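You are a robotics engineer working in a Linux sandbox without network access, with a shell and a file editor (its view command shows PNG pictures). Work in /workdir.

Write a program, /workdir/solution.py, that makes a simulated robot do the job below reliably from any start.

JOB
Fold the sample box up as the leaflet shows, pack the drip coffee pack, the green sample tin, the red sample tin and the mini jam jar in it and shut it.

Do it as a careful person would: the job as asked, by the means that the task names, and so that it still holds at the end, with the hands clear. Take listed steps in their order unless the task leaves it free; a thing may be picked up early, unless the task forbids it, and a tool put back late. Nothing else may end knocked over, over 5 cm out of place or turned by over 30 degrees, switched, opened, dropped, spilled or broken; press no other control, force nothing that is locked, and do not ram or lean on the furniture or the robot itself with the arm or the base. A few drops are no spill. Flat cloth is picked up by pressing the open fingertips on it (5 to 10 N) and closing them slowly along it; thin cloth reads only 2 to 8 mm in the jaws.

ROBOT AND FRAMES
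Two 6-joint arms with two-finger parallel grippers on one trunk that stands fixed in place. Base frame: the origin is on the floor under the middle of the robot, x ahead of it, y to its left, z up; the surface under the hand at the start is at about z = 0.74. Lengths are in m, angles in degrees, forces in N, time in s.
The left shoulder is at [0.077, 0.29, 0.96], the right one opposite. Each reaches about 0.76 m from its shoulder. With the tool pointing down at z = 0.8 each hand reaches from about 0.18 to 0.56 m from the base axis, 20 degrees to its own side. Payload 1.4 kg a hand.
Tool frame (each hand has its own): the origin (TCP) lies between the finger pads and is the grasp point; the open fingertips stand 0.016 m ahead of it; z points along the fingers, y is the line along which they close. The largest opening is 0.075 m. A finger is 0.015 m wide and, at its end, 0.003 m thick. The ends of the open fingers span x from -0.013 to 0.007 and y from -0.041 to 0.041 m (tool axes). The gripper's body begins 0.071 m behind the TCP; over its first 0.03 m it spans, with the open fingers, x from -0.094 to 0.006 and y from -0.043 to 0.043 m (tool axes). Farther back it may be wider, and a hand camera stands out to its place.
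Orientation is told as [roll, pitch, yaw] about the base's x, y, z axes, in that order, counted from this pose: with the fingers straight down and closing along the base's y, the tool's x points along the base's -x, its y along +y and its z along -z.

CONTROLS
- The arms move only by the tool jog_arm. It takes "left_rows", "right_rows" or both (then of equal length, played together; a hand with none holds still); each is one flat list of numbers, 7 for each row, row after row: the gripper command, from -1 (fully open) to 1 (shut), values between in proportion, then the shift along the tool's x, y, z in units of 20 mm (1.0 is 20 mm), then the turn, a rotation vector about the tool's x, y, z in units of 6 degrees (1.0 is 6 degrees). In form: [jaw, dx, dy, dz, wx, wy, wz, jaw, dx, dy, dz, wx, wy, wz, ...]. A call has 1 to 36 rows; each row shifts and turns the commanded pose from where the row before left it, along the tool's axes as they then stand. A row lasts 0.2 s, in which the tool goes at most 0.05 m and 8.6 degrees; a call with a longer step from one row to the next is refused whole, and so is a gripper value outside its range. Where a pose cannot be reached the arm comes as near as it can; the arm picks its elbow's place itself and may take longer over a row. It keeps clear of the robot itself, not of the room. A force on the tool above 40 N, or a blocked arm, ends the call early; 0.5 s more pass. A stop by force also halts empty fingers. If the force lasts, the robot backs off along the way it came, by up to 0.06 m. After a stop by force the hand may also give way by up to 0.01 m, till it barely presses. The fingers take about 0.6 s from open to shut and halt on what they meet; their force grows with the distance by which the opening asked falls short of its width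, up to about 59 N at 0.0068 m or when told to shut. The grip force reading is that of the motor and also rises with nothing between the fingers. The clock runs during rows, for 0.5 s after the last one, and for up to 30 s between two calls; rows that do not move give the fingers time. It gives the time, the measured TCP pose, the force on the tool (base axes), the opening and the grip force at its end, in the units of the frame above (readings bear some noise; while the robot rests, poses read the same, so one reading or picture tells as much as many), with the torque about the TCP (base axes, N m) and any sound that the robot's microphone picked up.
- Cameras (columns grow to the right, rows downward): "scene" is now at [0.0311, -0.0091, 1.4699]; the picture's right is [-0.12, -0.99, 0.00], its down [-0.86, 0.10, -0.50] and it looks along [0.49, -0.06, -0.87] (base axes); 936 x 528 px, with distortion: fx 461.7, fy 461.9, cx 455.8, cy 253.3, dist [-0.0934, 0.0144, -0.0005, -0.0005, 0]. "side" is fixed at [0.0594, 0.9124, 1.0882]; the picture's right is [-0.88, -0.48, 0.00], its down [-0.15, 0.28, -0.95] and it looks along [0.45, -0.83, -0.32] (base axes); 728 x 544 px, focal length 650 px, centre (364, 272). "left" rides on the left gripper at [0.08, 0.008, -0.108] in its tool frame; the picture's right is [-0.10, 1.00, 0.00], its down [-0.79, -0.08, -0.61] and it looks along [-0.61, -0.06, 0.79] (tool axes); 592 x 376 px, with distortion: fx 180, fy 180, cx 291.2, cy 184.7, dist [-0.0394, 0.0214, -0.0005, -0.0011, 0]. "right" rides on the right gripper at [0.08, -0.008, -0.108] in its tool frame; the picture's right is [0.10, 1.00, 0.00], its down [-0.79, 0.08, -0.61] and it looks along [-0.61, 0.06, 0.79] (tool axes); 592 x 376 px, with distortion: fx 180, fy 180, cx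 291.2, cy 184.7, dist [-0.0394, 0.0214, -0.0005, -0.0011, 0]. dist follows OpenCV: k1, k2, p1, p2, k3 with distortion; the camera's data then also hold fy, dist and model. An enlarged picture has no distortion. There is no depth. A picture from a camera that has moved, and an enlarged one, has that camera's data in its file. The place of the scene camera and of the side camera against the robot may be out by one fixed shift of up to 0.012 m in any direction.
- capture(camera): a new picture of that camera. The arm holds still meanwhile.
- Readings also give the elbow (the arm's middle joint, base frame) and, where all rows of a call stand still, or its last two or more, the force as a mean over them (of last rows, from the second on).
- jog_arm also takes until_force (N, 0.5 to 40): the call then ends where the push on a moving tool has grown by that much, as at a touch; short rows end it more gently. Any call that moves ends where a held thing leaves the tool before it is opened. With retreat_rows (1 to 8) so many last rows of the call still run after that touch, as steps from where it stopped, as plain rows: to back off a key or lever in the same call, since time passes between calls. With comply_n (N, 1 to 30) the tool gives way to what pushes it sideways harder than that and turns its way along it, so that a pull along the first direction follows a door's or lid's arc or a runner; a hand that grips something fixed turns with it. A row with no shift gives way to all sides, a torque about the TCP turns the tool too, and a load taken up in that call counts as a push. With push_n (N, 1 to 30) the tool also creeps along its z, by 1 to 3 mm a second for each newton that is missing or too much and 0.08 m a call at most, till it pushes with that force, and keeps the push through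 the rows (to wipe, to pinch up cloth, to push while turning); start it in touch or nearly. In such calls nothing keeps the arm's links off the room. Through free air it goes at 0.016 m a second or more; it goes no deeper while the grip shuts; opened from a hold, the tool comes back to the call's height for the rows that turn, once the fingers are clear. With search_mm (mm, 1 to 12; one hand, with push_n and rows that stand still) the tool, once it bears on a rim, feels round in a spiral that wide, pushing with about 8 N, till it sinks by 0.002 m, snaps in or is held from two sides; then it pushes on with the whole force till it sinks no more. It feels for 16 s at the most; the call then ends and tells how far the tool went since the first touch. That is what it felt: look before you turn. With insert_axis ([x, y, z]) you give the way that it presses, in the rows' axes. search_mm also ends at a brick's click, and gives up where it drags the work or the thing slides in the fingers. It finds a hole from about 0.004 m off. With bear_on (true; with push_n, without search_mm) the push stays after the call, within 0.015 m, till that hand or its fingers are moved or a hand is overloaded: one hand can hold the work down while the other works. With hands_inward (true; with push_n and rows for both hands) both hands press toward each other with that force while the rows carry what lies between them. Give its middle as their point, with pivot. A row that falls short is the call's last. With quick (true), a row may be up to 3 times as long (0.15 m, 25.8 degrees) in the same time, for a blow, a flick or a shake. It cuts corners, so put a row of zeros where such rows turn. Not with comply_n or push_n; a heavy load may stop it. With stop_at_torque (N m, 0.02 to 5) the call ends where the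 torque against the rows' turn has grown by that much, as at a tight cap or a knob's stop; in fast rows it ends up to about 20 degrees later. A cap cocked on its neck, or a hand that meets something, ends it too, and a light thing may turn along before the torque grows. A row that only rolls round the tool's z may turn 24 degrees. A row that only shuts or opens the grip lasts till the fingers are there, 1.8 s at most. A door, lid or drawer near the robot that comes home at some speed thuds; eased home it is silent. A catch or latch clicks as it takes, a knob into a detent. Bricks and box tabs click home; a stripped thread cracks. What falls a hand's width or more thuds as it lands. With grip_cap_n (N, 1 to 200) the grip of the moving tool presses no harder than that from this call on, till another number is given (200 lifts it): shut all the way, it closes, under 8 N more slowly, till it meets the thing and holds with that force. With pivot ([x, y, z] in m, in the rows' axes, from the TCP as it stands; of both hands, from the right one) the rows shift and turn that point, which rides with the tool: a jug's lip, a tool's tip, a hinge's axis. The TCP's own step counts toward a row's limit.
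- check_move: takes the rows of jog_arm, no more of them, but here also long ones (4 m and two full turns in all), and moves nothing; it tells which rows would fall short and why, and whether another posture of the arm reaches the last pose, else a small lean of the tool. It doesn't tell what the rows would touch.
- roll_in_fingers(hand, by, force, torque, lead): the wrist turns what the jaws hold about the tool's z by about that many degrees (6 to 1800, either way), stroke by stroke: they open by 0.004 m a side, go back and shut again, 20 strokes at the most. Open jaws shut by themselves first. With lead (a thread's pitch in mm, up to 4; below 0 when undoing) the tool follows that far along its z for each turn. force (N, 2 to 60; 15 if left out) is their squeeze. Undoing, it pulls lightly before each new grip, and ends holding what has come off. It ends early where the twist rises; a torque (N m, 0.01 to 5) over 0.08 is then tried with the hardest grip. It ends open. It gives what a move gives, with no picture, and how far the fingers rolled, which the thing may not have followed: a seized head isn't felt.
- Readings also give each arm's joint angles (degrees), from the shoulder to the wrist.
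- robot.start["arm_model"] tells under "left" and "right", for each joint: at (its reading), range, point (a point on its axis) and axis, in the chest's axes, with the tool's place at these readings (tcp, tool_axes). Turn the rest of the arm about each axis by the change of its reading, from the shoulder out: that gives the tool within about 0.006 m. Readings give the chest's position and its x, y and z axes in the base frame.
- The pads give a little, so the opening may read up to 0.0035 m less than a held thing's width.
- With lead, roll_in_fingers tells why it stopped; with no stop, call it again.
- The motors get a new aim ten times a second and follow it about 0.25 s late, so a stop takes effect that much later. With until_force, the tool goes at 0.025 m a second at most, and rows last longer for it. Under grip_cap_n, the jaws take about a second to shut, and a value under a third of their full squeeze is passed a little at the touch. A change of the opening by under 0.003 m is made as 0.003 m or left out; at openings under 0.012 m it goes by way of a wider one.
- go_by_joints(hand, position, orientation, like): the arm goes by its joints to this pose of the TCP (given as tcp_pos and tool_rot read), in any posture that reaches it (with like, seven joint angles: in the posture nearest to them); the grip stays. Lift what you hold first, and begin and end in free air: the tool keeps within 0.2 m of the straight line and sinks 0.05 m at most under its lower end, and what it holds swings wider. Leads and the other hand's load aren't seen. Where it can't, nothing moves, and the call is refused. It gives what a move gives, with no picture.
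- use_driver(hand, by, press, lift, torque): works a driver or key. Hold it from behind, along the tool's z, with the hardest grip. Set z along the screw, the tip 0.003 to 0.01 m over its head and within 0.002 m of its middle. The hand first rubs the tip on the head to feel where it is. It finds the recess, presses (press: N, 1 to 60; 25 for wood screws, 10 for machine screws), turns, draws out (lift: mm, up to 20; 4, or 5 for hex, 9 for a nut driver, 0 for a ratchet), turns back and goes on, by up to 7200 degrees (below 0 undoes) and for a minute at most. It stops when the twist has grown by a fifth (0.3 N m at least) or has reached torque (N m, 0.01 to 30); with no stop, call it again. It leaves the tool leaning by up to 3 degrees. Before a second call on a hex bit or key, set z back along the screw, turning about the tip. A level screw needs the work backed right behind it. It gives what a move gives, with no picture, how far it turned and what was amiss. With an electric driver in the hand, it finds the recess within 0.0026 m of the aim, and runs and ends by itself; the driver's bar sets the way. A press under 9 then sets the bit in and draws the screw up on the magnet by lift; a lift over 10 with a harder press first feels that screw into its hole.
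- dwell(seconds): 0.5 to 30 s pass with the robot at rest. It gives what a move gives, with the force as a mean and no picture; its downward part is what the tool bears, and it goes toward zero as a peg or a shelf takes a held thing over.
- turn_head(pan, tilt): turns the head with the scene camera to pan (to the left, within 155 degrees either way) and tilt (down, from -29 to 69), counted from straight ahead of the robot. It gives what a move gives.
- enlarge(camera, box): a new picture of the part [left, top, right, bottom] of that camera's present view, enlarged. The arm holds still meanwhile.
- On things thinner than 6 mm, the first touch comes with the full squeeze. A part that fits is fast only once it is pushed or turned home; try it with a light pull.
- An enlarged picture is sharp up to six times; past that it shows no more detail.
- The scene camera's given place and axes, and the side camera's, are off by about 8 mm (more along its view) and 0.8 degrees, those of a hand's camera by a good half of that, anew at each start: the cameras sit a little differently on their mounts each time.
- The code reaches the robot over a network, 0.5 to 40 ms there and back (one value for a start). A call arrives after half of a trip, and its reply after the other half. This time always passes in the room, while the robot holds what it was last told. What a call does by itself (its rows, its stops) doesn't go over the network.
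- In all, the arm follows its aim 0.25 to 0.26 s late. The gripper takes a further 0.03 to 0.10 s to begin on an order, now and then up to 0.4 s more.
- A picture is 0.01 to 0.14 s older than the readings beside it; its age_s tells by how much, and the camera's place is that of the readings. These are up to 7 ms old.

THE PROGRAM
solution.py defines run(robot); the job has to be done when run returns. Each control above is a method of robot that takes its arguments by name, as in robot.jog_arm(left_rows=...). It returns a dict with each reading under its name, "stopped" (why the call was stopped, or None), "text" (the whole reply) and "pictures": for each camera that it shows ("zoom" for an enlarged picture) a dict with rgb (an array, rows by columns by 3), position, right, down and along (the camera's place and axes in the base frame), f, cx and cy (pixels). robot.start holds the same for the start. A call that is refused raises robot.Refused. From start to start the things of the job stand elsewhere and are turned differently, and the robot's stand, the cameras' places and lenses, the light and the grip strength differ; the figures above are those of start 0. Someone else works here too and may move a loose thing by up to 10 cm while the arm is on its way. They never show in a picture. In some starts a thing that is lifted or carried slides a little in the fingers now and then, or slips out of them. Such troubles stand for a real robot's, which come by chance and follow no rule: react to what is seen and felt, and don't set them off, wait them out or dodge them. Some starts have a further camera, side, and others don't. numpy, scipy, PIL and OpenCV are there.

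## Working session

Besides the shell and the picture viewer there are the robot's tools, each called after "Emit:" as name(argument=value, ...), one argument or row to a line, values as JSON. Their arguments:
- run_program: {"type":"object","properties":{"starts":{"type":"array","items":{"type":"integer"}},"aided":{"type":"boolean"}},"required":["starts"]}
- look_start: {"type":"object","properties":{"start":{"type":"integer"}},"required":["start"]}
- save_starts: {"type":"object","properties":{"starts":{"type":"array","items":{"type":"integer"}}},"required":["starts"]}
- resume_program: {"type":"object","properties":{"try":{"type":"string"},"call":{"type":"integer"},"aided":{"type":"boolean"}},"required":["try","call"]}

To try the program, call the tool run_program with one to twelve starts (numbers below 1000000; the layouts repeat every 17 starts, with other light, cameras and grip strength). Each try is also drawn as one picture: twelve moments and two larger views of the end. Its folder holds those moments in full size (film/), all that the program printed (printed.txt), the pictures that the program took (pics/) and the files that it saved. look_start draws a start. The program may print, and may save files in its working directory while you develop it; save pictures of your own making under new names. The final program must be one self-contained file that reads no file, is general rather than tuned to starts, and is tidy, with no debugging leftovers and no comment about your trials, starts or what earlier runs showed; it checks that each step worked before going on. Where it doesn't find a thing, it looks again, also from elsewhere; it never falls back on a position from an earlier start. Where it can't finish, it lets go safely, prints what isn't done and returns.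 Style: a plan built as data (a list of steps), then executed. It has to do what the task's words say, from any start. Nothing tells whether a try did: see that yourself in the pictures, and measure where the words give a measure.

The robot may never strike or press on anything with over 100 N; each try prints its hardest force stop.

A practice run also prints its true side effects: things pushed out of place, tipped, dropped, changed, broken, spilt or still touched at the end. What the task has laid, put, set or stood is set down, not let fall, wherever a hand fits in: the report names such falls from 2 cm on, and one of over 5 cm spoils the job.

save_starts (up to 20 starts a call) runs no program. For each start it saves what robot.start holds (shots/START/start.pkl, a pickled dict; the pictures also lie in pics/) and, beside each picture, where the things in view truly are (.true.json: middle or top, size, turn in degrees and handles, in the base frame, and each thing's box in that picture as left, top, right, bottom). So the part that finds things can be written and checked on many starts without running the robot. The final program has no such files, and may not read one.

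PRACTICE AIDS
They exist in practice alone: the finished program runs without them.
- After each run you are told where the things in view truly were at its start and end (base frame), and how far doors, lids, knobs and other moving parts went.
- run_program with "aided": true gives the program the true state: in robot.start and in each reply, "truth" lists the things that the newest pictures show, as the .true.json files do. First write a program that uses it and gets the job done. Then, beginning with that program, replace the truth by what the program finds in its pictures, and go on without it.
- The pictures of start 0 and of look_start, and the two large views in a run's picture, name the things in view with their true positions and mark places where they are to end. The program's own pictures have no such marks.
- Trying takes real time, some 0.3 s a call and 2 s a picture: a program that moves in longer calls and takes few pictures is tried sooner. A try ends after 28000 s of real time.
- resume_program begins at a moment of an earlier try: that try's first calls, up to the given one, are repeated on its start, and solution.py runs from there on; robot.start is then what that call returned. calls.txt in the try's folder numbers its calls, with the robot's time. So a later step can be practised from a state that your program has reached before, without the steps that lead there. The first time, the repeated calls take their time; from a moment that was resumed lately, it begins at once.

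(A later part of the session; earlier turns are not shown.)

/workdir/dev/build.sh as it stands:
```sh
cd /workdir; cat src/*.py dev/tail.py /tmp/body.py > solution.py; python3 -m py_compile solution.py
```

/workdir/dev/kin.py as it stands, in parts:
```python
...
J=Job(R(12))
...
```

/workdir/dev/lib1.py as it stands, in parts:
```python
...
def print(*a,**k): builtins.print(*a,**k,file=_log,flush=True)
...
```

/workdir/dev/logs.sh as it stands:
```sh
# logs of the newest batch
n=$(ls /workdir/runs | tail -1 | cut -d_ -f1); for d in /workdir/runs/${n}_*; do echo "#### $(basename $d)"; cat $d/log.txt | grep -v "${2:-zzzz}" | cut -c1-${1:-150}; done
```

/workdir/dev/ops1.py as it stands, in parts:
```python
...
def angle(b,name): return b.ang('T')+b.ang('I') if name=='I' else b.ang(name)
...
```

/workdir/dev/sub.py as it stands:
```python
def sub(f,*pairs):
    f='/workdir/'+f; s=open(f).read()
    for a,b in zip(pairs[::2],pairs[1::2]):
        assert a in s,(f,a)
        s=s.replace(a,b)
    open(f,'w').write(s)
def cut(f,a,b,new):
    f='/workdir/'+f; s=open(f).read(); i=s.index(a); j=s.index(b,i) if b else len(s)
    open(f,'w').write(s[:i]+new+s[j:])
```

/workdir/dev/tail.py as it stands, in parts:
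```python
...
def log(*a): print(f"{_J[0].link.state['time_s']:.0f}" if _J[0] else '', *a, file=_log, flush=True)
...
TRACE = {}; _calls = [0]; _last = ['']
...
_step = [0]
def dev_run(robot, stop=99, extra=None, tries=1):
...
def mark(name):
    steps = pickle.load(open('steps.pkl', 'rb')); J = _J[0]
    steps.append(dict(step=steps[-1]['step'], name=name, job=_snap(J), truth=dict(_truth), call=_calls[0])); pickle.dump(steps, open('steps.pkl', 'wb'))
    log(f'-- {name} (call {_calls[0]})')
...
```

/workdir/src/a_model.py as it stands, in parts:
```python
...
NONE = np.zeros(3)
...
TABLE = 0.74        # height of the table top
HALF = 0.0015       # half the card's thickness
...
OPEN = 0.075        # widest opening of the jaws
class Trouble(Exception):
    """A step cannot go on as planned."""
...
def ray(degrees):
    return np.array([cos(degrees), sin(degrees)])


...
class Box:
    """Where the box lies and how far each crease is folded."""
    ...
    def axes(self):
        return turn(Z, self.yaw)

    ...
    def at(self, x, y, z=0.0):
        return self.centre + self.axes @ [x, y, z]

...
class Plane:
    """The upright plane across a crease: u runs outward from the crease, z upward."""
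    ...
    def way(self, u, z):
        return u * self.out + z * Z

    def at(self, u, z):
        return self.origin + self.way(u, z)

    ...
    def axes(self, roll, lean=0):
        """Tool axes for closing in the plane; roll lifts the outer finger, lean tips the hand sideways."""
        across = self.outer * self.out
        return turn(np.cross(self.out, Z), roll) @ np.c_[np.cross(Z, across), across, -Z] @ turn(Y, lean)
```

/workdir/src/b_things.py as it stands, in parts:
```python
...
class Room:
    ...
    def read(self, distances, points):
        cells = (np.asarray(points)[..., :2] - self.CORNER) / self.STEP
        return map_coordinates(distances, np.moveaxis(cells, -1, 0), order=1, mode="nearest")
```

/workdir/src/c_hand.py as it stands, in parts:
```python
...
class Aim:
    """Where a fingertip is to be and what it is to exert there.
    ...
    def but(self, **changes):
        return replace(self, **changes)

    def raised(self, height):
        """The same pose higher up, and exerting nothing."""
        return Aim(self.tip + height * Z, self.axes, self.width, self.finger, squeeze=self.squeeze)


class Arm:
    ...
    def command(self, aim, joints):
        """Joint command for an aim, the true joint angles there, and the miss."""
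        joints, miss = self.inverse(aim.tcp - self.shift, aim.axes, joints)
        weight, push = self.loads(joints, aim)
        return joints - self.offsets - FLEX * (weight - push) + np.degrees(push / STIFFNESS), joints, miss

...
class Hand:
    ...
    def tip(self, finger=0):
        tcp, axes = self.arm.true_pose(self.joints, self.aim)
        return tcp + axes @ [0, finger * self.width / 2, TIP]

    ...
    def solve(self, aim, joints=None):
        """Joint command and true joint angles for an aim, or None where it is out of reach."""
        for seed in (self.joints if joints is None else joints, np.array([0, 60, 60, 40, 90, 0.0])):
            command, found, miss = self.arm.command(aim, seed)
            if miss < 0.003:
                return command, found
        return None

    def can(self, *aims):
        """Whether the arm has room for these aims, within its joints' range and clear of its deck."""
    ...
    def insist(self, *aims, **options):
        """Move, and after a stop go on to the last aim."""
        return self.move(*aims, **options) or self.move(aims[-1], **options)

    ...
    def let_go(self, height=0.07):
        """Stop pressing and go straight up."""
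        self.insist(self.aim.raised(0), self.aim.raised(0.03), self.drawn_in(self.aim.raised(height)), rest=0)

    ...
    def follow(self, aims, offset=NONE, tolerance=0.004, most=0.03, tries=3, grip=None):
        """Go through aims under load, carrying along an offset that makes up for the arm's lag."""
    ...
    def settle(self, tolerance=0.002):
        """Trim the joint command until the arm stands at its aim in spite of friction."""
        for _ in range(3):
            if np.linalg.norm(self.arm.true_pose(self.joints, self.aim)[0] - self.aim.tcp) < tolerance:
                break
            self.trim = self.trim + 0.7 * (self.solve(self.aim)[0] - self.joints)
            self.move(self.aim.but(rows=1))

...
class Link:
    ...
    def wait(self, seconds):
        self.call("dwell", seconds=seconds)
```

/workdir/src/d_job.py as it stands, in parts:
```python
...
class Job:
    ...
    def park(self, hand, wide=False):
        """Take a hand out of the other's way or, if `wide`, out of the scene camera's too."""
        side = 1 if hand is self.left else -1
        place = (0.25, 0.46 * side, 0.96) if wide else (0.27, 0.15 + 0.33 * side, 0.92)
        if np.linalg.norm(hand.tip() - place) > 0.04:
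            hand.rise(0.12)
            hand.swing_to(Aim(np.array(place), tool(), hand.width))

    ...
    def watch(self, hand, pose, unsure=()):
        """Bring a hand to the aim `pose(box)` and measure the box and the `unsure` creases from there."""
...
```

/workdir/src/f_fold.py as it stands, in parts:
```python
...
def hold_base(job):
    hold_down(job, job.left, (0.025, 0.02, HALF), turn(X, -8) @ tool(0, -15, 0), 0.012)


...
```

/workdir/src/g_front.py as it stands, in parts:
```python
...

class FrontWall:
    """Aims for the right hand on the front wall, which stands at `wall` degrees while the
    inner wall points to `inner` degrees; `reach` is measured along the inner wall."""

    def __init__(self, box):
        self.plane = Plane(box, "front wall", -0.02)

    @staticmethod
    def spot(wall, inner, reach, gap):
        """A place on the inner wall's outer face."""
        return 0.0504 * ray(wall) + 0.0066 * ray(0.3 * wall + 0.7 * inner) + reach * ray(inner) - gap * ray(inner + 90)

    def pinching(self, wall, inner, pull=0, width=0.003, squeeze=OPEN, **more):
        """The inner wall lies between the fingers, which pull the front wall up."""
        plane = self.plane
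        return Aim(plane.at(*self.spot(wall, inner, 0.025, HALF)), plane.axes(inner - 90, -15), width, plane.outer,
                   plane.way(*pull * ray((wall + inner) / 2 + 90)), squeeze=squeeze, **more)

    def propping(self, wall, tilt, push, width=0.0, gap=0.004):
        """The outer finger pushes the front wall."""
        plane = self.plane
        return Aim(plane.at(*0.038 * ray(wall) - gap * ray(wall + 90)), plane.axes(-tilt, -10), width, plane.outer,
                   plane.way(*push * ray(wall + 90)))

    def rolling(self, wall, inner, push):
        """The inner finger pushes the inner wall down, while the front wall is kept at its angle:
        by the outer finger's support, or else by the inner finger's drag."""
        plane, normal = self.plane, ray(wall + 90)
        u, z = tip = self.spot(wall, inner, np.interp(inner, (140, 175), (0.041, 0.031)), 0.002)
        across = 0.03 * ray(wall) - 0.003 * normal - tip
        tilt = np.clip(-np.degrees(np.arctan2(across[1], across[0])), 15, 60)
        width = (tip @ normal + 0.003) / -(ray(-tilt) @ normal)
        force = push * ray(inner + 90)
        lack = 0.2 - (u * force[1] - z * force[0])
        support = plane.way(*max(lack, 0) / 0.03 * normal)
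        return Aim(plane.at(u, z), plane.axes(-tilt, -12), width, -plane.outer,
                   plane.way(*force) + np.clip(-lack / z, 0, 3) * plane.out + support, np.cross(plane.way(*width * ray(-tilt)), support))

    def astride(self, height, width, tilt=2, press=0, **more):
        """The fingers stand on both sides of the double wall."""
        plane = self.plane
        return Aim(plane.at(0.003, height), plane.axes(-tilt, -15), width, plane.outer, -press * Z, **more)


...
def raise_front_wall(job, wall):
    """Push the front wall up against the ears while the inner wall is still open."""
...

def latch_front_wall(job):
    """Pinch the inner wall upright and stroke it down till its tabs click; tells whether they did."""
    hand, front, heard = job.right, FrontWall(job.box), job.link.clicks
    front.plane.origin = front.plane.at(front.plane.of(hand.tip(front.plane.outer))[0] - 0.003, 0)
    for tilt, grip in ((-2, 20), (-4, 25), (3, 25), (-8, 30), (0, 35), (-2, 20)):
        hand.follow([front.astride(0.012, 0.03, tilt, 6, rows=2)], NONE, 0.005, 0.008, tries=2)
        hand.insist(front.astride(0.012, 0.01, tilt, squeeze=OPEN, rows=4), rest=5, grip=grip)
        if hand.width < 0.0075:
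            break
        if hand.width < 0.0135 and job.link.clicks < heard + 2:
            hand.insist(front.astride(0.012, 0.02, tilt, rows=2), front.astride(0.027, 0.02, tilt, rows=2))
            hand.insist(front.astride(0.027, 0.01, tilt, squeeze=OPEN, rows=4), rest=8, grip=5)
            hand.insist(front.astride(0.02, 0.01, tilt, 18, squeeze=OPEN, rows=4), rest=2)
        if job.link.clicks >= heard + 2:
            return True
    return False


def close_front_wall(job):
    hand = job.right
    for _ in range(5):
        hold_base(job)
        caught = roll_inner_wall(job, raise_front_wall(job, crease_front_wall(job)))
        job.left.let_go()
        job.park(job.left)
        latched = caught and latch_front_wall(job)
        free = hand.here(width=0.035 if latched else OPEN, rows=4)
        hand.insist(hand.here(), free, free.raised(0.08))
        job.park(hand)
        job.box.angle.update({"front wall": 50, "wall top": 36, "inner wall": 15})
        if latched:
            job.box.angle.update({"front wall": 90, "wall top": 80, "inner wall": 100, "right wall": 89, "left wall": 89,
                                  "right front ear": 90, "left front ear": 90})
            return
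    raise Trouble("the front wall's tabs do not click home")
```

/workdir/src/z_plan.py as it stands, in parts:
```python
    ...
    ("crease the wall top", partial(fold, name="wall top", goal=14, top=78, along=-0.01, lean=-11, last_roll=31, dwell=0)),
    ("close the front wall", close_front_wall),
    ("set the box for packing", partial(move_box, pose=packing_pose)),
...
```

```bash
cd /workdir && grep -h -B3 -A3 " [LR]=13[6-9]" runs/02[4-8]_start12/log.txt | cut -c1-170 | head -60
```

```text
132 20 [-41.2   2.5] [-19.1   9.7] [ 2.6  0.7 25.1] 23.2 11.6 box 0.303 0.106 y-2 t0 R=134
134 30 [-42.    0.3] [-7.9 19.2] [ 0.4  1.4 27.3] 39.0 0.1 box 0.303 0.106 y-2 t0 R=104
136 30 [-42.2   0.2] [-20.4  12. ] [ 1.6  1.  26.4] 24.8 0.0 box 0.303 0.106 y-2 t0 R=123
138 30 [-37.9   2.1] [-23.5  10.3] [ 3.2  0.4 24.1] 16.6 7.2 box 0.303 0.106 y-2 t0 R=138
   !! {'stopped': 'stopped in row 6 (left hand): the held thing left the tool; the commanded pose is now the measured one'}
140 25 [-20.   12.7] [-13.4  16.4] [ 1.7 -1.2  0.8] 7.6 0.1 box 0.299 0.106 y-2 t0 R=111
144 off [-49.3   6. ] [25.4 12.7] [-1.8  2.1  1. ] 75.0 0.1 box 0.287 0.106 y-2 t0 R=75
--
284 R press 47 [-48.    3.5] [25.2 17.9] 21 74.6 0.1 box 0.349 0.090 y2 t0 R=74
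289 shut [-42.7   4.1] [ 0.  10.8] 21 43.2 9.6 box 0.350 0.089 y2 t0 R=117
291 20 [-42.5   4.5] [-9.4 15.2] 19 34.8 5.8 box 0.350 0.089 y2 t0 R=135
292 28 [-30.1   6.1] [-12.2  15.8] 16 20.4 2.5 box 0.350 0.089 y2 t0 R=137
293 close [-22.    8.4] [-11.6  14.3] 16 12.0 5.8 box 0.350 0.089 y2 t0 R=137
296 off [-19.4  12.4] [53.8 27.8] 1 74.8 0.0 box 0.349 0.088 y2 t0 R=78
301 R press 50 [-50.2   3.5] [22.8 18. ] 22 74.4 0.1 box 0.348 0.089 y2 t0 R=78
308 shut [-38.6   4.2] [-3.  10.7] 21 36.2 4.0 box 0.349 0.088 y2 t0 R=134
--
334 off [-27.2  10. ] [46.2 25.7] 0 75.0 0.1 box 0.334 0.084 y4 t0 R=79
341 R press 51 [-50.3   3.7] [22.9 19. ] 22 74.8 0.0 box 0.333 0.084 y4 t0 R=79
346 shut [-46.7   4. ] [-2.5 11. ] 21 44.8 9.9 box 0.335 0.084 y4 t0 R=132
348 20 [-44.4   4.8] [-10.6  16.1] 13 35.6 0.6 box 0.334 0.083 y4 t0 R=136
349 28 [-35.4   6. ] [-13.8  17.7] 15 24.6 4.5 box 0.334 0.083 y4 t0 R=138
350 close [-24.9   9.3] [-13.3  16. ] 16 13.4 4.9 box 0.334 0.083 y4 t0 R=139
352 off [-23.   13.3] [50.5 28.4] -2 75.0 0.0 box 0.333 0.083 y4 t0 R=81
359 R press 53 [-54.4   3.6] [18.9 18.6] 22 74.8 0.1 box 0.333 0.083 y4 t0 R=81
365 shut [-13.    4.5] [-2.1  7.1] 15 11.2 5.5 box 0.328 0.082 y3 t0 R=104
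--
153 L press 28 [-19.6   1. ] [54.7  4.8] 23 74.4 0.1 box 0.401 0.180 y2 t0 L=34
156 roll 92 47 [-20.9   6.8] [ 8.5 30.2] 24 37.6 0.0 box 0.400 0.180 y2 t0 L=103
158 close 15 [-21.    7.4] [-10.5  16. ] 23 13.6 6.2 box 0.400 0.180 y2 t0 L=135
164 held [-21.5   7.1] [-11.   15.7] 23 13.6 4.4 box 0.400 0.180 y2 t0 L=136
167 off [-21.3  13.2] [53.  18.9] -1 74.6 0.1 box 0.400 0.180 y2 t0 L=79
jump right [-1.2 -1.1  1.6] [ 0.1 -0.5  0.3  0.1  0.3  0.3]
hold [ -37.2 -169.5    5.8] [0.5, 1.1, 16.8]
```

```bash
cd /workdir && ls runs/119_start5 runs/119_start5/film; ls runs/119_start5/pics | wc -l; ls runs/119_start5/pics | tail -5; awk '$1+0>=343 && $1+0<=350' runs/119_start5/calls.txt | cut -c1-250; cat dev/vt.py | head -40
```

```text
runs/119_start5:
calls.txt
film
film.png
log.txt
pics
printed.txt
solution.py
steps.pkl
views.pkl

runs/119_start5/film:
00_0s.png
01_54s.png
02_124s.png
03_201s.png
04_293s.png
05_336s.png
06_380s.png
07_448s.png
08_508s.png
09_524s.png
10_533s.png
11_538s.png
220
455_scene.png
456_left.json
456_left.png
459_scene.json
459_scene.png
343 448.5 s capture
344 452.0 s jog_arm
345 453.1 s jog_arm
346 454.1 s jog_arm
347 455.0 s jog_arm
348 455.7 s jog_arm
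349 456.4 s jog_arm
350 457.2 s jog_arm
import pickle,json,glob,sys,time
for f in ('a_model','b_sight','b_things'): exec(open(f'/workdir/src/{f}.py').read())
np.set_printoptions(precision=1,suppress=True,linewidth=200)
def draw(view,box,k=1):
    im=view.rgb.astype(np.uint8).copy(); im[view.free==0]//=2
    im=cv2.resize(im,None,fx=k,fy=k); e=Edges(view,box)
    if len(e.index):
        off,found,known=e.match(2)
        for p,f,o in zip(e.pixel,found,e.outer): cv2.circle(im,tuple(((p+.5)*k*4-2).round().astype(int).tolist()),4,((0,255,0) if o else (0,255,255)) if f else (255,0,0),-1,shift=2)
    return im
def classes(view): return (np.stack([view.card*255,view.card*140+view.bare*90,view.bare*200],-1)).astype(np.uint8)
def sheet(ims,cols,path='/workdir/m.png',w=None):
    w=w or ims[0].shape[1]; h=int(ims[0].shape[0]*w/ims[0].shape[1]); ims=[cv2.resize(i,(w,h),interpolation=cv2.INTER_AREA) for i in ims]; ims+=[0*ims[0]]*(-len(ims)%cols)
    cv2.imwrite(path,np.vstack([np.hstack(ims[i:i+cols]) for i in range(0,len(ims),cols)])[...,::-1])
def things(i):
    T={}
    for f in glob.glob(f'/workdir/shots/{i}/pics/*.true.json'):
        for t in json.load(open(f))['things']: T[t['name'],tuple(t.get('centre',()))]=t
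    return list(T.values())
exec(open('/workdir/src/c_hand.py').read())
SH={'left side':'left wall','right side':'right wall','lid flap':'flap','left lid wing':'left wing','right lid wing':'right wing'}
def truth_box(truth):
    t=truth['sample box']; b=Box(t['centre'],t['yaw'])
    for k,v in truth.items():
        if 'now' in v: b.angle[SH.get(k,k)]=v['now']
    return b
def load(path):
    c=json.load(open(path[:-4]+'.json')); c['rgb']=cv2.imread(path)[...,::-1].copy(); return c
def views(run,fits=None):
    out=[]
    with open(f'{run}/views.pkl','rb') as f:
        while True:
            try: r=pickle.load(f)
            except EOFError: break
            if 'fit' in r:
                if fits is not None: r['recs']=out[-r['fit']:]; fits.append(r)
                continue
            r['pic']['rgb']=cv2.imdecode(r['pic']['rgb'],1); out.append(r)
    return out
def draw_sample(im,view,s,k=1):
```

```bash
cd /workdir && cp src/g_front.py /tmp/g_front_old.py && cat > /tmp/e.py <<'E'
exec(open('/workdir/dev/sub.py').read())
cut('src/g_front.py','class FrontWall','def latch_front_wall','''class FrontWall:
    """Aims for the right hand on the front wall, which stands at `wall` degrees while the
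    inner wall points to `inner` degrees; `reach` is measured along the inner wall."""

    def __init__(self, box):
        self.plane = Plane(box, "front wall", -0.02)

    @staticmethod
    def spot(wall, inner, reach, gap=HALF):
        """A place on the inner wall's outer face."""
        return 0.0504 * ray(wall) + 0.0066 * ray(wall + 20) + reach * ray(inner) - gap * ray(inner + 90)

    def pinching(self, wall, inner, pull=0, width=0.003, squeeze=OPEN, **more):
        """The inner wall lies between the fingers, which pull the front wall up."""
        plane = self.plane
        return Aim(plane.at(*self.spot(wall, inner, 0.023)), plane.axes(inner - 90, -15), width, plane.outer,
                   plane.way(*pull * ray(wall + 90)), squeeze=squeeze, **more)

    def bending(self, inner, press):
        """The pinched inner wall is turned about its own crease, which is pressed to the table."""
        aim, plane = self.pinching(0, inner), self.plane
        lever = plane.at(*self.spot(0, inner, 0)) - aim.tip
        return aim.but(force=-press * Z, torque=np.cross(lever, -press * Z) + 0.2 * np.cross(plane.out, Z))

    def propping(self, wall, push, gap=0.003):
        """The open fingers stand about the hook; the outer one pushes the front wall."""
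        plane = self.plane
        return Aim(plane.at(*0.037 * ray(wall) - gap * ray(wall + 90)), plane.axes(-46, -12), OPEN, plane.outer,
                   plane.way(*push * ray(wall + 90)))

    def astride(self, height, width, tilt=2, press=0, push=0, **more):
        """The outer finger props the upright front wall, the inner one presses the inner wall down."""
        plane = self.plane
        return Aim(plane.at(0.003, height), plane.axes(-tilt, -12), width, plane.outer, plane.way(-push, -press),
                   np.cross(plane.way(*width * ray(-tilt)), press * Z), **more)


def pinch_inner_wall(job, wall, inner):
    hand, front = job.right, FrontWall(job.box)
    slope = max(42, inner)
    u, z = front.spot(wall, inner, 0.047) - 0.026 * ray(slope) - 0.015 * (inner > 42) * ray(slope + 90)
    around = front.pinching(wall, slope, 0, 0.045, 0).but(tip=front.plane.at(u, max(z, 0.003)))
    hand.insist(around.but(tip=around.tip + front.plane.way(*0.04 * ray(inner if inner > 42 else 3))))
    hand.settle(0.003)
    hand.insist(around, step=0.012)
    hand.trim = np.zeros(6)
    hand.insist(front.pinching(wall + 3, slope, 1, 0.02, 0, rows=3), front.pinching(wall + 3, slope, 1, rows=3), rest=5, grip=25)


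def crease_front_wall(job):
    """Bend the inner wall to a hook that will reach over the ears, and pull the front wall up by it."""
    hand = job.right
    for _ in range(5):
        job.watch(hand, lambda box: FrontWall(box).pinching(0, 42, 0, 0.05, 0).but(tip=box.at(-0.02, -0.215, 0.06)),
                  {"front wall": (0, 95), "inner wall": (-10, 100)})
        wall, front = job.box.angle["front wall"], FrontWall(job.box)
        hook = job.box.angle["wall top"] + job.box.angle["inner wall"]
        if wall > 20 and hook > 52:
            return wall
        pinch_inner_wall(job, wall, wall + hook)
        if hook <= 52:
            hand.insist(front.bending(50, 6), *[front.bending(inner, 10) for inner in (65, 80, 95, 110, 122)], step=0.02)
            job.link.wait(5)
            hand.insist(front.bending(105, 6), front.pinching(4, 88))
        hand.follow([front.pinching(*row, 3.5) for row in ((20, 90), (40, 100), (58, 110))], tolerance=0.006, tries=2)
        job.link.wait(5)
        free = front.pinching(30, 100, 0, 0.03, 0, rows=3).but(finger=0)
        hand.insist(front.pinching(44, 104, 1.5), front.pinching(30, 100), free, free.raised(0.04), rest=0)
        job.box.angle.update({"front wall": 28, "wall top": 16, "inner wall": 55})
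    raise Trouble("the front wall does not come up")


def roll_inner_wall(job, wall):
    """Push the front wall up and roll the inner wall over the ears; tells whether it went down behind them."""
    hand, front = job.right, FrontWall(job.box)
    near = front.propping(wall, 0, 0.008)
    hand.insist(near.but(tip=near.tip + front.plane.way(0.045, 0.03)), near, step=0.02)
    hand.settle(0.003)
    hand.trim = np.zeros(6)
    props = [(45, 3), (60, 4), (75, 5), (89, 6)]
    offset = hand.follow([front.propping(*row) for row in props if row[0] > min(wall, 70)], NONE, 0.003, 0.015, tries=2)
    rolls = [(0.036, 0.044, 48, 1, 6), (0.038, 0.034, 37, 4, 5), (0.04, 0.026, 28, 9, 3), (0.038, 0.021, 21, 13, 2),
             (0.032, 0.019, 13, 14, 1.5), (0.022, 0.017, 7, 12, 1), (0.014, 0.016, 4, 9, 1)]
    hand.follow([front.astride(*row, rows=2) for row in rolls], offset, 0.004, 0.015, tries=2, grip=25)
    return hand.tip(-front.plane.outer)[2] < TABLE + 0.035


''')
sub('src/g_front.py','roll_inner_wall(job, raise_front_wall(job, crease_front_wall(job)))','roll_inner_wall(job, crease_front_wall(job))')
E
python3 /tmp/e.py; cat dev/sub.py; cat > /tmp/body.py <<'E'
TRACE['close the front wall']=('L R LFe RFe F T I',[1,2])
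def run(robot):
    def extra(job):
        _step[0]='close the front wall'
        hold_base(job)
        w=crease_front_wall(job); mark('raise')
        log('caught', roll_inner_wall(job, w)); mark('latch')
        job.left.let_go(); job.park(job.left)
        log('latched', latch_front_wall(job))
    dev_run(robot,0,extra)
E
sh dev/build.sh; grep -n "^def " src/g_front.py
```

```text
def sub(f,*pairs):
    f='/workdir/'+f; s=open(f).read()
    for a,b in zip(pairs[::2],pairs[1::2]):
        assert a in s,(f,a)
        s=s.replace(a,b)
    open(f,'w').write(s)
def cut(f,a,b,new):
    f='/workdir/'+f; s=open(f).read(); i=s.index(a); j=s.index(b,i) if b else len(s)
    open(f,'w').write(s[:i]+new+s[j:])
42:def pinch_inner_wall(job, wall, inner):
54:def crease_front_wall(job):
77:def roll_inner_wall(job, wall):
92:def latch_front_wall(job):
110:def close_front_wall(job):
```

Emit:
resume_program(
  try="119_start1",
  call=312,
  aided=true,
)

```text
start 1: the program crashed; ended at 436 s after 24 calls; force stops 0; side effects: sb box is still touched; sb box inner is still touched; picture: runs/121_start1/film.png
truly, at the start (base frame, m): sample box middle [0.365, 0.077, 0.741], turned 9.0 degrees; drip coffee pack middle [0.269, -0.268, 0.754], turned -153.0 degrees; sample box inside top [0.365, 0.079, 0.743], turned 9.0 degrees; sample tin middle [0.543, -0.178, 0.754], turned -13.0 degrees; sample tin middle [0.379, -0.226, 0.754], turned 1.0 degrees; mini jam jar middle [0.284, -0.163, 0.757], turned 156.0 degrees; sample box left side middle [0.255, 0.06, 0.741], turned to 0.0 degrees (shut 90.0, open 0.0); sample box inner wall middle [0.389, -0.082, 0.741], turned to 0.0 degrees (shut 90.0, open 0.0); sample box left front ear middle [0.271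, -0.044, 0.741], turned to -0.0 degrees (shut 90.0, open 0.0); sample box left back ear middle [0.239, 0.163, 0.741], turned to 0.0 degrees (shut 90.0, open 0.0); sample box wall top middle [0.385, -0.054, 0.741], turned to -0.0 degrees (shut 90.0, open 0.0); sample box front wall middle [0.381, -0.026, 0.741], turned to -0.0 degrees (shut 90.0, open 0.0); sample box back wall middle [0.349, 0.18, 0.741], turned to -0.0 degrees (shut 90.0, open 0.0); sample box left lid wing middle [0.234, 0.266, 0.741], turned to 0.0 degrees (shut 90.0, open 0.0); sample box right side middle [0.475, 0.094, 0.741], turned to 0.0 degrees (shut 90.0, open 0.0); sample box lid middle [0.334, 0.278, 0.741], turned to 0.0 degrees (shut 90.0, open 0.0)
truly, at the end (base frame, m): sample box middle [0.402, 0.129, 0.741], turned 5.0 degrees; drip coffee pack middle [0.3, -0.299, 0.754], turned -180.0 degrees; sample box inside top [0.402, 0.131, 0.743], turned 5.0 degrees; sample tin middle [0.552, -0.304, 0.755], turned -13.0 degrees; sample tin middle [0.476, -0.266, 0.755], turned 2.0 degrees; mini jam jar middle [0.396, -0.307, 0.757], turned 156.0 degrees; sample box inner wall middle [0.411, 0.017, 0.806], turned to 41.9 degrees (shut 90.0, open 0.0); sample box wall top middle [0.412, 0.012, 0.779], turned to 19.2 degrees (shut 90.0, open 0.0); sample box right back ear middle [0.46, 0.208, 0.772], turned to 93.5 degrees (shut 90.0, open 0.0); sample box front wall middle [0.41, 0.032, 0.759], turned to 43.2 degrees (shut 90.0, open 0.0); sample box left front ear middle [0.345, 0.041, 0.772], turned to 74.6 degrees (shut 90.0, open 0.0); sample box back wall middle [0.393, 0.233, 0.742], turned to 0.0 degrees (shut 90.0, open 0.0); sample box right side middle [0.493, 0.137, 0.766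], turned to 77.2 degrees (shut 90.0, open 0.0); sample box left back ear middle [0.331, 0.197, 0.772], turned to 94.5 degrees (shut 90.0, open 0.0); sample box right front ear middle [0.473, 0.051, 0.772], turned to 74.2 degrees (shut 90.0, open 0.0); sample box left side middle [0.31, 0.121, 0.766], turned to 78.0 degrees (shut 90.0, open 0.0)
truly, parts that move: sample box left side turns from 90 (shut) to 0 (open) degrees: 0 at the start, 0 to 78 on the way, 78 at the end; sample box inner wall turns from 90 (shut) to 0 (open) degrees: 0 at the start, 0 to 83.1 on the way, 41.9 at the end; sample box left front ear turns from 90 (shut) to 0 (open) degrees: -0 at the start, -0 to 74.6 on the way, 74.6 at the end; sample box left back ear turns from 90 (shut) to 0 (open) degrees: 0 at the start, 0 to 94.6 on the way, 94.5 at the end; sample box wall top turns from 90 (shut) to 0 (open) degrees: -0 at the start, -0 to 28.3 on the way, 19.2 at the end; sample box front wall turns from 90 (shut) to 0 (open) degrees: -0 at the start, -0.1 to 43.2 on the way, 43.2 at the end; sample box back wall turns from 90 (shut) to 0 (open) degrees: -0 at the start, -0 to -0 on the way, 0 at the end; sample box left lid wing turns from 90 (shut) to 0 (open) degrees: 0 at the start, 0 to 0 on the way, 0 at the end
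Traceback (most recent call last):
  File "solution.py", line 2003, in run
    dev_run(robot,0,extra)
    ~~~~~~~^^^^^^^^^^^^^^^
  File "solution.py", line 1959, in dev_run
    if extra: extra(J)
              ~~~~~^^^
  File "solution.py", line 1999, in extra
    w=crease_front_wall(job); mark('raise')
  File "solution.py", line 1568, in crease_front_wall
    hand.follow([front.pinching(*row, 3.5) for row in ((20, 90), (40, 100), (58, 110))], tolerance=0.006, tries=2)
    ~~~~~~~~~~~^^^^^^^^^^^^^^^^^^^^^^^^^^^^^^^^^^^^^^^^^^^^^^^^^^^^^^^^^^^^^^^^^^^^^^^^^^^^^^^^^^^^^^^^^^^^^^^^^^^
  File "solution.py", line 860, in follow
    self.insist(aim.but(tip=aim.tip + offset), rest=0, step=0.02, grip=grip)
    ~~~~~~~~~~~^^^^^^^^^^^^^^^^^^^^^^^^^^^^^^^^^^^^^^^^^^^^^^^^^^^^^^^^^^^^^
  File "solution.py", line 813, in insist
    return self.move(*aims, **options) or self.move(aims[-1], **options)
           ~~~~~~~~~^^^^^^^^^^^^^^^^^^
  File "solution.py", line 789, in move
    raise Trouble(f"the {self.name} hand cannot reach {aim.tip.round(3).tolist()}")
<run_path>.Trouble: the right hand cannot reach [0.388, 0.031, 0.843]
```

```bash
cd /workdir && sh dev/logs.sh 125 | head -70
```

```text
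#### 121_start1
404 resumed /workdir/runs/120_start1/steps.pkl close the front wall 0.0
404 == 12 close the front wall (call 312, real 0) [0.402 0.132 y5 t0 L=78 R=77 LFe=75 RFe=74 LBe=95 RBe=94 T=16 I=2]
407   fit [-2.9 -0.4] 0 err [ -2.3 -14. ] -0.2 LFe=86/75 (0.1s)
413   fit [ 0.  -0.6] -0 err [ -2.3 -11.6] -0.3 F=0/0 I=-3/2 LFe=85/75 (1.0s)
416      r pinch_ [-173   39] [-202    7] w44 g0 [ 2 12] 0 L=78 R=77 LFe=75 RFe=74 F=0 T=16 I=2
417      r pinch_ [-134   37] [-164    4] w44 g0 [ 2 12] 0 L=78 R=77 LFe=75 RFe=74 F=1 T=16 I=3
421      r pinch_ [-149   26] [-151   24] w2 g29 [ 2 12] 0 L=78 R=77 LFe=75 RFe=74 F=7 T=25 I=8
424    !! row 13 (row 13: the arm would meet the other arm crease_front_wall
424      r crease [-125   27] [-128   27] w2 g27 [ 2 12] 0 L=78 R=77 LFe=75 RFe=74 F=-0 T=28 I=80
424      r crease [-125   26] [-128   27] w2 g26 [ 2 12] 0 L=78 R=77 LFe=75 RFe=74 F=-0 T=27 I=82
431      r crease [-135   24] [-137   24] w2 g26 [ 2 12] 0 L=78 R=77 LFe=75 RFe=74 F=-0 T=12 I=78
432      r crease [-133   29] [-135   29] w2 g27 [ 2 12] 0 L=78 R=77 LFe=75 RFe=74 F=3 T=20 I=67
433      r crease [-132   36] [-134   36] w2 g27 [ 2 12] 0 L=78 R=77 LFe=75 RFe=74 F=10 T=20 I=60
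434      r crease [-121   51] [-124   51] w2 g27 [ 2 12] 0 L=78 R=77 LFe=75 RFe=74 F=25 T=23 I=54
435      r crease [-115   59] [-118   59] w2 g26 [ 2 12] 0 L=78 R=77 LFe=75 RFe=74 F=36 T=21 I=46
436    !! row 1 (row 1: the arm would meet the other arm crease_front_wall
436      r crease [-111   63] [-114   63] w2 g27 [ 2 12] 0 L=78 R=77 LFe=75 RFe=74 F=41 T=20 I=43
436      r crease [-110   64] [-112   65] w2 g26 [ 2 12] 0 L=78 R=77 LFe=75 RFe=74 F=43 T=19 I=42
```

```bash
cd /workdir && cat dev/dry.py | head -30; cat dev/kin.py | head -30
```

```text
# dry run: kinematics only, pictures faked; catches exceptions, unreachable aims and deck conflicts
import sys,glob,pickle,traceback
for f in sorted(glob.glob('/workdir/src/*.py')): exec(compile(open(f).read(),f,'exec'))
exec(open('/workdir/dev/vt.py').read().split("np.set_print")[0].split('\n')[0]); exec('def things'+open('/workdir/dev/vt.py').read().split('def things')[1].split('exec(')[0])
np.set_printoptions(precision=3,suppress=True,linewidth=200)
class R:
    Refused=KeyboardInterrupt
    def __init__(s,i):
        s.start=pickle.load(open(f'/workdir/shots/{i}/start.pkl','rb')); s.s={k:v for k,v in s.start.items() if k!='pictures'}; s.arm={h:Arm(s.start,h) for h in HANDS}; s.t=0
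        s.c={h:(np.array(s.s[h+'_tcp_pos']),tool(*s.s[h+'_tool_rot'])) for h in HANDS}
    def put(s,h,p,A,q=None):
        H=getattr(J,h); q,e=s.arm[h].inverse(p,A,H.joints if q is None else q); s.c[h]=p,A
        x,_,z=(p+BULK@A.T).T; where=[f.name for f in traceback.extract_stack()][2:-4]
        if e>0.003 or ((x<0.175)&(z<0.865)).any(): print('  !',h,where,'miss %.3f'%e,'x %.3f'%x.min(),q.round())
        s.s[h+'_joint angles']=np.insert(q,2,0); s.s[h+'_tcp_pos']=p; s.s[h+'_tool_rot']=angles_of(A)
    def out(s): return {**s.s,'stopped':None,'text':'heard: click','time_s':s.t}
    def jog_arm(s,grip_cap_n=None,**k):
        for h in HANDS:
            if h+'_rows' not in k: continue
            p,A=s.c[h]; rows=np.reshape(k[h+'_rows'],(-1,7)); s.t+=0.5+0.2*len(rows)
            for r in rows: p=p+A@r[1:4]*0.02; A=A@twist(np.radians(r[4:]*6))
            s.put(h,p,A); H=getattr(J,h); s.s[h+'_opening']=H.aim.width
            q=H.solve(H.aim.raised(0))[0]; s.s[h+'_joint angles']=np.insert(q,2,0)
        return s.out()
    def go_by_joints(s,hand,position,orientation,like): s.t+=2.5; s.put(hand,np.array(position),tool(*orientation),np.array(like)[JOINTS]); return s.out()
    def dwell(s,seconds): s.t+=seconds; return s.out()
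    def turn_head(s,**k): return s.out()
class V: pass
Job.look=lambda s,h:V(); Job.overview=lambda s:V()
def fit_box(view,box,unsure,reach=0):
# kinematics sandbox: J with uncalibrated arms
import sys,glob,pickle
for f in sorted(glob.glob('/workdir/src/*.py')): exec(compile(open(f).read(),f,'exec'))
np.set_printoptions(precision=1,suppress=True,linewidth=200)
class R:
    def __init__(s,i): s.start=pickle.load(open(f'/workdir/shots/{i}/start.pkl','rb'))
J=Job(R(12))
def comp(hand,aim,box):
    C=[]
    for d in box.axes.T:
        a=aim.but(force=d,torque=NONE); s=hand.solve(a); s0=hand.solve(aim.raised(0))
        if s is None: return None
        t=lambda q:(lambda p,A,*_:p+A@[0,aim.finger*aim.width/2,TIP])(*hand.arm.forward(q))
        C.append((t(s[0])-t(s0[0]))@box.axes*1000)
    return np.array(C)
```

```bash
cd /workdir && cat > /tmp/k.py <<'E'
exec(open('/workdir/dev/kin.py').read())
print(J.right.arm.range)
for c in ((0.402,0.132,5),(0.407,0.151,-3),(0.40,0.165,2),(0.38,0.10,-5),(0.38,0.10,-20)):
  b=Box(c[:2],c[2]); print(c)
  for hand in J.hands:
    for lean in (-25,-15,0):
      p=Plane(b,'front wall',-0.02); s=''
      for roll in range(-60,61,10):
        a=Aim(p.at(0.05,0.03+max(0,0)),p.axes(roll,lean),0.003,p.outer)
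        s+=f'{roll:4d}' if hand.can(a) else ('   s' if hand.solve(a) else '   .')
      print(hand.name[0],f'{lean:4d}',s)
b=Box((0.402,0.132),5);p=Plane(b,'front wall',-0.02)
for roll in (0,10,20): print(J.right.arm.command(Aim(p.at(0.03,0.065),p.axes(roll,-15),0.003,p.outer),J.right.joints)[1:])
E
python3 /tmp/k.py; sed -n '/^def work_pose/,/^def shift_box/p;/^def folding_pose/,/^def move_box/p' src/e_move.py
```

```text
[[-148.  173.]
 [ -88.  118.]
 [   2.  175.]
 [ -88.   88.]
 [   2.  178.]
 [-118.  118.]]
(0.402, 0.132, 5)
l  -25    .   .   . -30 -20 -10   0  10  20  30  40  50  60
l  -15    .   .   .   . -20 -10   0  10  20  30  40  50  60
l    0    .   .   .   .   . -10   0  10  20  30  40  50  60
r  -25  -60 -50 -40 -30 -20 -10   0  10  20  30  40   .   .
r  -15  -60 -50 -40 -30 -20 -10   0  10  20  30   .   .   .
r    0  -60 -50 -40 -30 -20 -10   0  10   .   .   .   .   .
(0.407, 0.151, -3)
l  -25    .   . -40 -30 -20 -10   0  10  20  30  40  50  60
l  -15    .   .   . -30 -20 -10   0  10  20  30  40  50  60
l    0    .   .   .   . -20 -10   0  10  20  30  40  50  60
r  -25  -60 -50 -40 -30 -20 -10   0  10  20  30   .   .   .
r  -15  -60 -50 -40 -30 -20 -10   0  10  20   .   .   .   .
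r    0  -60 -50 -40 -30 -20 -10   0  10   .   .   .   .   .
(0.4, 0.165, 2)
l  -25    .   . -40 -30 -20 -10   0  10  20  30  40  50  60
l  -15    .   .   . -30 -20 -10   0  10  20  30  40  50  60
l    0    .   .   .   . -20 -10   0  10  20  30  40  50  60
r  -25  -60 -50 -40 -30 -20 -10   0  10  20  30   .   .   .
r  -15  -60 -50 -40 -30 -20 -10   0  10  20   .   .   .   .
r    0  -60 -50 -40 -30 -20 -10   0  10   .   .   .   .   .
(0.38, 0.1, -5)
l  -25    .   .   s -30 -20 -10   0  10  20  30  40  50  60
l  -15    .   .   . -30 -20 -10   0  10  20  30  40  50  60
l    0    .   .   .   .   . -10   0  10  20  30  40  50  60
r  -25  -60 -50 -40 -30 -20 -10   0  10  20  30  40   .   .
r  -15  -60 -50 -40 -30 -20 -10   0  10  20  30   .   .   .
r    0  -60 -50 -40 -30 -20 -10   0  10  20   .   .   .   .
(0.38, 0.1, -20)
l  -25    .   s   s -30 -20 -10   0  10  20  30  40  50  60
l  -15    .   . -40 -30 -20 -10   0  10  20  30  40  50  60
l    0    .   .   . -30 -20 -10   0  10  20  30  40  50  60
r  -25    s   s   s -30 -20 -10   0  10  20  30   .   .   .
r  -15  -60 -50 -40 -30 -20 -10   0  10  20  30   .   .   .
r    0  -60 -50 -40 -30 -20 -10   0  10  20   .   .   .   .
(array([44.7, 44.6, 78. , 45.7, 99.5, 38.7]), np.float64(1.8633844407869767e-06))
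(array([ 47.6,  52.3,  64.5,  58.6, 107.4,  40.6]), np.float64(3.594814574631268e-07))
(array([ 50.3,  63.1,  45.9,  74.2, 114.6,  43.3]), np.float64(2.9215497116289662e-05))
def work_pose(job, ideal, far_side, near_side, turning=4):
    """The pose nearest to the ideal (x, y, yaw) in which the points `far_side` are clear
    of the leaflet, `near_side` is not too close to the left shoulder and the right front
    corner not too far from the right one."""
    def misfit(change):
        pose = ideal + change * scale
        box = Box(pose, pose[2])
        room = job.room.read(job.room.from_leaflet, [box.at(*point) for point in far_side])
        stretch = np.linalg.norm((box.at(0.107, -0.126) - job.right.arm.points[0])[:2]) * (turning > 1)
        lack = np.r_[0.012 - room, 0.318 - box.at(*near_side)[0], stretch - 0.553]
        return np.r_[change, np.maximum(lack, 0) / 0.002]

    scale = np.array([0.01, 0.02, turning])
    pose = ideal + scale * least_squares(misfit, np.full(3, 0.1), diff_step=0.01).x
    return Box(pose, pose[2], job.box.angle)


def way_to(job, goal):
    """Stops on the way to a goal that keep the box off the leaflet."""
    def room(stops):
        return min(job.room.read(job.room.from_leaflet, swept(stops)).min(), 0.008)

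    ways = [[job.box, blend(job.box, goal, 0.5), goal] for _ in range(4)]
    for k, way in enumerate(ways):
        way[1].centre[0] -= 0.02 * k
    return max(ways, key=room)


def shift_box(job, goal, press=17):
def folding_pose(job, yaw=0, turning=4):
    """Where the walls are folded."""
    corners = [(0.15, 0), (0.14, 0.134), (0.14, -0.134), (0.085, -0.185), (0.124, 0.255), (0.066, 0.32)]
    return work_pose(job, (0.41, 0.15, yaw), corners, (-0.0865, 0), turning)


def first_pose(job):
    """Where the blank can be slid without turning."""
    return folding_pose(job, job.box.yaw, 0.01)


def move_box(job, pose):
```

```bash
cd /workdir && cat > /tmp/e.py <<'E'
exec(open('/workdir/dev/sub.py').read())
sub('src/g_front.py','plane.axes(inner - 90, -15)','plane.axes(inner - 90, -23)')
cut('src/g_front.py','def pinch_inner_wall','def roll_inner_wall','''def look_at_front_wall(job):
    """Measure the front wall and the hook that the inner wall makes with it."""
    job.watch(job.right, lambda box: FrontWall(box).pinching(0, 42, 0, 0.05, 0).but(tip=box.at(-0.02, -0.215, 0.075)),
              {"front wall": (0, 95), "inner wall": (-10, 100)})
    return job.box.angle["front wall"], job.box.angle["wall top"] + job.box.angle["inner wall"]


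def pinch_inner_wall(job, wall, inner):
    """Take the inner wall between the fingers; where it lies low, the outer finger scoops it up."""
    hand, front, slope = job.right, FrontWall(job.box), np.clip(inner, 42, 95)
    u, z = front.spot(wall, inner, 0.047) - 0.026 * ray(slope) - 0.015 * (inner > 42) * ray(slope + 90)
    around = front.pinching(wall, slope, 0, 0.04, 0).but(tip=front.plane.at(u, max(z, 0.003)))
    hand.insist(around.but(tip=around.tip + front.plane.way(*0.04 * ray(slope if inner > 42 else 3))))
    hand.settle(0.003)
    hand.insist(around, step=0.012)
    hand.trim = np.zeros(6)
    hand.insist(front.pinching(wall + 2, slope, 1, 0.02, 0, rows=3), front.pinching(wall + 2, slope, 1, rows=3), rest=5, grip=25)


def release_inner_wall(job, wall, inner):
    aim = FrontWall(job.box).pinching(wall, inner)
    free = aim.but(finger=0, width=0.035, squeeze=0, rows=3)
    job.right.insist(aim, free, free.but(tip=free.tip - 0.04 * free.axes[:, 2]), rest=0)


def hook_inner_wall(job):
    """Bend the inner wall to a hook, which will come down on the ears from above."""
    hand = job.right
    job.park(job.left)
    for _ in range(4):
        wall, hook = look_at_front_wall(job)
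        if hook > 50:
            return
        pinch_inner_wall(job, wall, wall + hook)
        front = FrontWall(job.box)
        hand.insist(*filter(hand.can, [front.bending(inner, 10) for inner in (55, 70, 85, 100, 108, 115, 121)]), step=0.02)
        job.link.wait(5)
        hand.insist(front.bending(95, 5), rest=0)
        release_inner_wall(job, 0, 72)
        job.box.angle.update({"wall top": 16, "inner wall": 50})
    raise Trouble("the inner wall does not stay bent")


def crease_front_wall(job):
    """Pull the front wall up by the hook, till it stays high enough for a finger to get under it."""
    hand = job.right
    for _ in range(4):
        wall, hook = look_at_front_wall(job)
        if wall > 17:
            return wall
        pinch_inner_wall(job, wall, wall + hook)
        front = FrontWall(job.box)
        hand.follow([front.pinching(*row, 4) for row in ((20, 82), (38, 94), (54, 103))], tolerance=0.006, most=0.02, tries=2)
        job.link.wait(5)
        hand.insist(front.pinching(40, 98, 1.5), rest=0)
        release_inner_wall(job, 26, 90)
        job.box.angle["front wall"] = 25
    raise Trouble("the front wall does not come up")


''')
sub('src/z_plan.py','''    ("close the front wall"''','''    ("hook the inner wall", hook_inner_wall),
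    ("close the front wall"''')
E
python3 /tmp/e.py; cat > /tmp/body.py <<'E'
TRACE['close the front wall']=('L R LFe RFe F T I',[1,2])
def run(robot):
    def extra(job):
        _step[0]='close the front wall'
        hook_inner_wall(job); mark('hooked')
        hold_base(job)
        w=crease_front_wall(job); mark('raise')
        log('caught', roll_inner_wall(job, w)); mark('latch')
        job.left.let_go(); job.park(job.left)
        log('latched', latch_front_wall(job))
    dev_run(robot,0,extra)
E
sh dev/build.sh
```

```text
(no output)
```

Emit:
resume_program(
  try="119_start1",
  call=312,
  aided=true,
)

```text
start 1: the program ran to its end; ended at 555 s after 101 calls; force stops 1, the hardest at 40 N; side effects: sb box is still touched; sb box front is still touched; sb box inner is still touched; picture: runs/122_start1/film.png
truly, at the start (base frame, m): sample box middle [0.365, 0.077, 0.741], turned 9.0 degrees; drip coffee pack middle [0.269, -0.268, 0.754], turned -153.0 degrees; sample box inside top [0.365, 0.079, 0.743], turned 9.0 degrees; sample tin middle [0.543, -0.178, 0.754], turned -13.0 degrees; sample tin middle [0.379, -0.226, 0.754], turned 1.0 degrees; mini jam jar middle [0.284, -0.163, 0.757], turned 156.0 degrees; sample box left side middle [0.255, 0.06, 0.741], turned to 0.0 degrees (shut 90.0, open 0.0); sample box inner wall middle [0.389, -0.082, 0.741], turned to 0.0 degrees (shut 90.0, open 0.0); sample box left front ear middle [0.271, -0.044, 0.741], turned to -0.0 degrees (shut 90.0, open 0.0); sample box left back ear middle [0.239, 0.163, 0.741], turned to 0.0 degrees (shut 90.0, open 0.0); sample box wall top middle [0.385, -0.054, 0.741], turned to -0.0 degrees (shut 90.0, open 0.0); sample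 box front wall middle [0.381, -0.026, 0.741], turned to -0.0 degrees (shut 90.0, open 0.0); sample box back wall middle [0.349, 0.18, 0.741], turned to -0.0 degrees (shut 90.0, open 0.0); sample box left lid wing middle [0.234, 0.266, 0.741], turned to 0.0 degrees (shut 90.0, open 0.0); sample box right side middle [0.475, 0.094, 0.741], turned to 0.0 degrees (shut 90.0, open 0.0); sample box lid middle [0.334, 0.278, 0.741], turned to 0.0 degrees (shut 90.0, open 0.0)
truly, at the end (base frame, m): sample box middle [0.392, 0.139, 0.741], turned 6.0 degrees; drip coffee pack middle [0.3, -0.299, 0.754], turned -180.0 degrees; sample box inside top [0.392, 0.141, 0.743], turned 6.0 degrees; sample tin middle [0.552, -0.304, 0.755], turned -13.0 degrees; sample tin middle [0.476, -0.266, 0.755], turned 2.0 degrees; mini jam jar middle [0.396, -0.307, 0.757], turned 156.0 degrees; sample box front wall middle [0.401, 0.061, 0.767], turned to 90.5 degrees (shut 90.0, open 0.0); sample box inner wall middle [0.4, 0.067, 0.77], turned to 120.8 degrees (shut 90.0, open 0.0); sample box left front ear middle [0.342, 0.057, 0.768], turned to 90.0 degrees (shut 90.0, open 0.0); sample box wall top middle [0.4, 0.064, 0.793], turned to 58.6 degrees (shut 90.0, open 0.0); sample box right front ear middle [0.458, 0.07, 0.768], turned to 90.0 degrees (shut 90.0, open 0.0); sample box left side middle [0.305, 0.129, 0.767], turned to 87.8 degrees (shut 90.0, open 0.0); sample box right side middle [0.479, 0.149, 0.767], turned to 87.8 degrees (shut 90.0, open 0.0); sample box left back ear middle [0.325, 0.206, 0.768], turned to 93.8 degrees (shut 90.0, open 0.0); sample box right back ear middle [0.443, 0.219, 0.768], turned to 92.9 degrees (shut 90.0, open 0.0); sample box back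 wall middle [0.381, 0.243, 0.742], turned to 0.0 degrees (shut 90.0, open 0.0)
truly, parts that move: sample box left side turns from 90 (shut) to 0 (open) degrees: 0 at the start, 0 to 87.8 on the way, 87.8 at the end; sample box inner wall turns from 90 (shut) to 0 (open) degrees: 0 at the start, 0 to 123.8 on the way, 120.8 at the end; sample box left front ear turns from 90 (shut) to 0 (open) degrees: -0 at the start, -0 to 102.9 on the way, 90 at the end; sample box left back ear turns from 90 (shut) to 0 (open) degrees: 0 at the start, 0 to 94.6 on the way, 93.8 at the end; sample box wall top turns from 90 (shut) to 0 (open) degrees: -0 at the start, -0 to 58.6 on the way, 58.6 at the end; sample box front wall turns from 90 (shut) to 0 (open) degrees: -0 at the start, -0.9 to 92.8 on the way, 90.5 at the end; sample box back wall turns from 90 (shut) to 0 (open) degrees: -0 at the start, -1.2 to 2.9 on the way, 0 at the end; sample box left lid wing turns from 90 (shut) to 0 (open) degrees: 0 at the start, 0 to 0.1 on the way, 0.1 at the end
```

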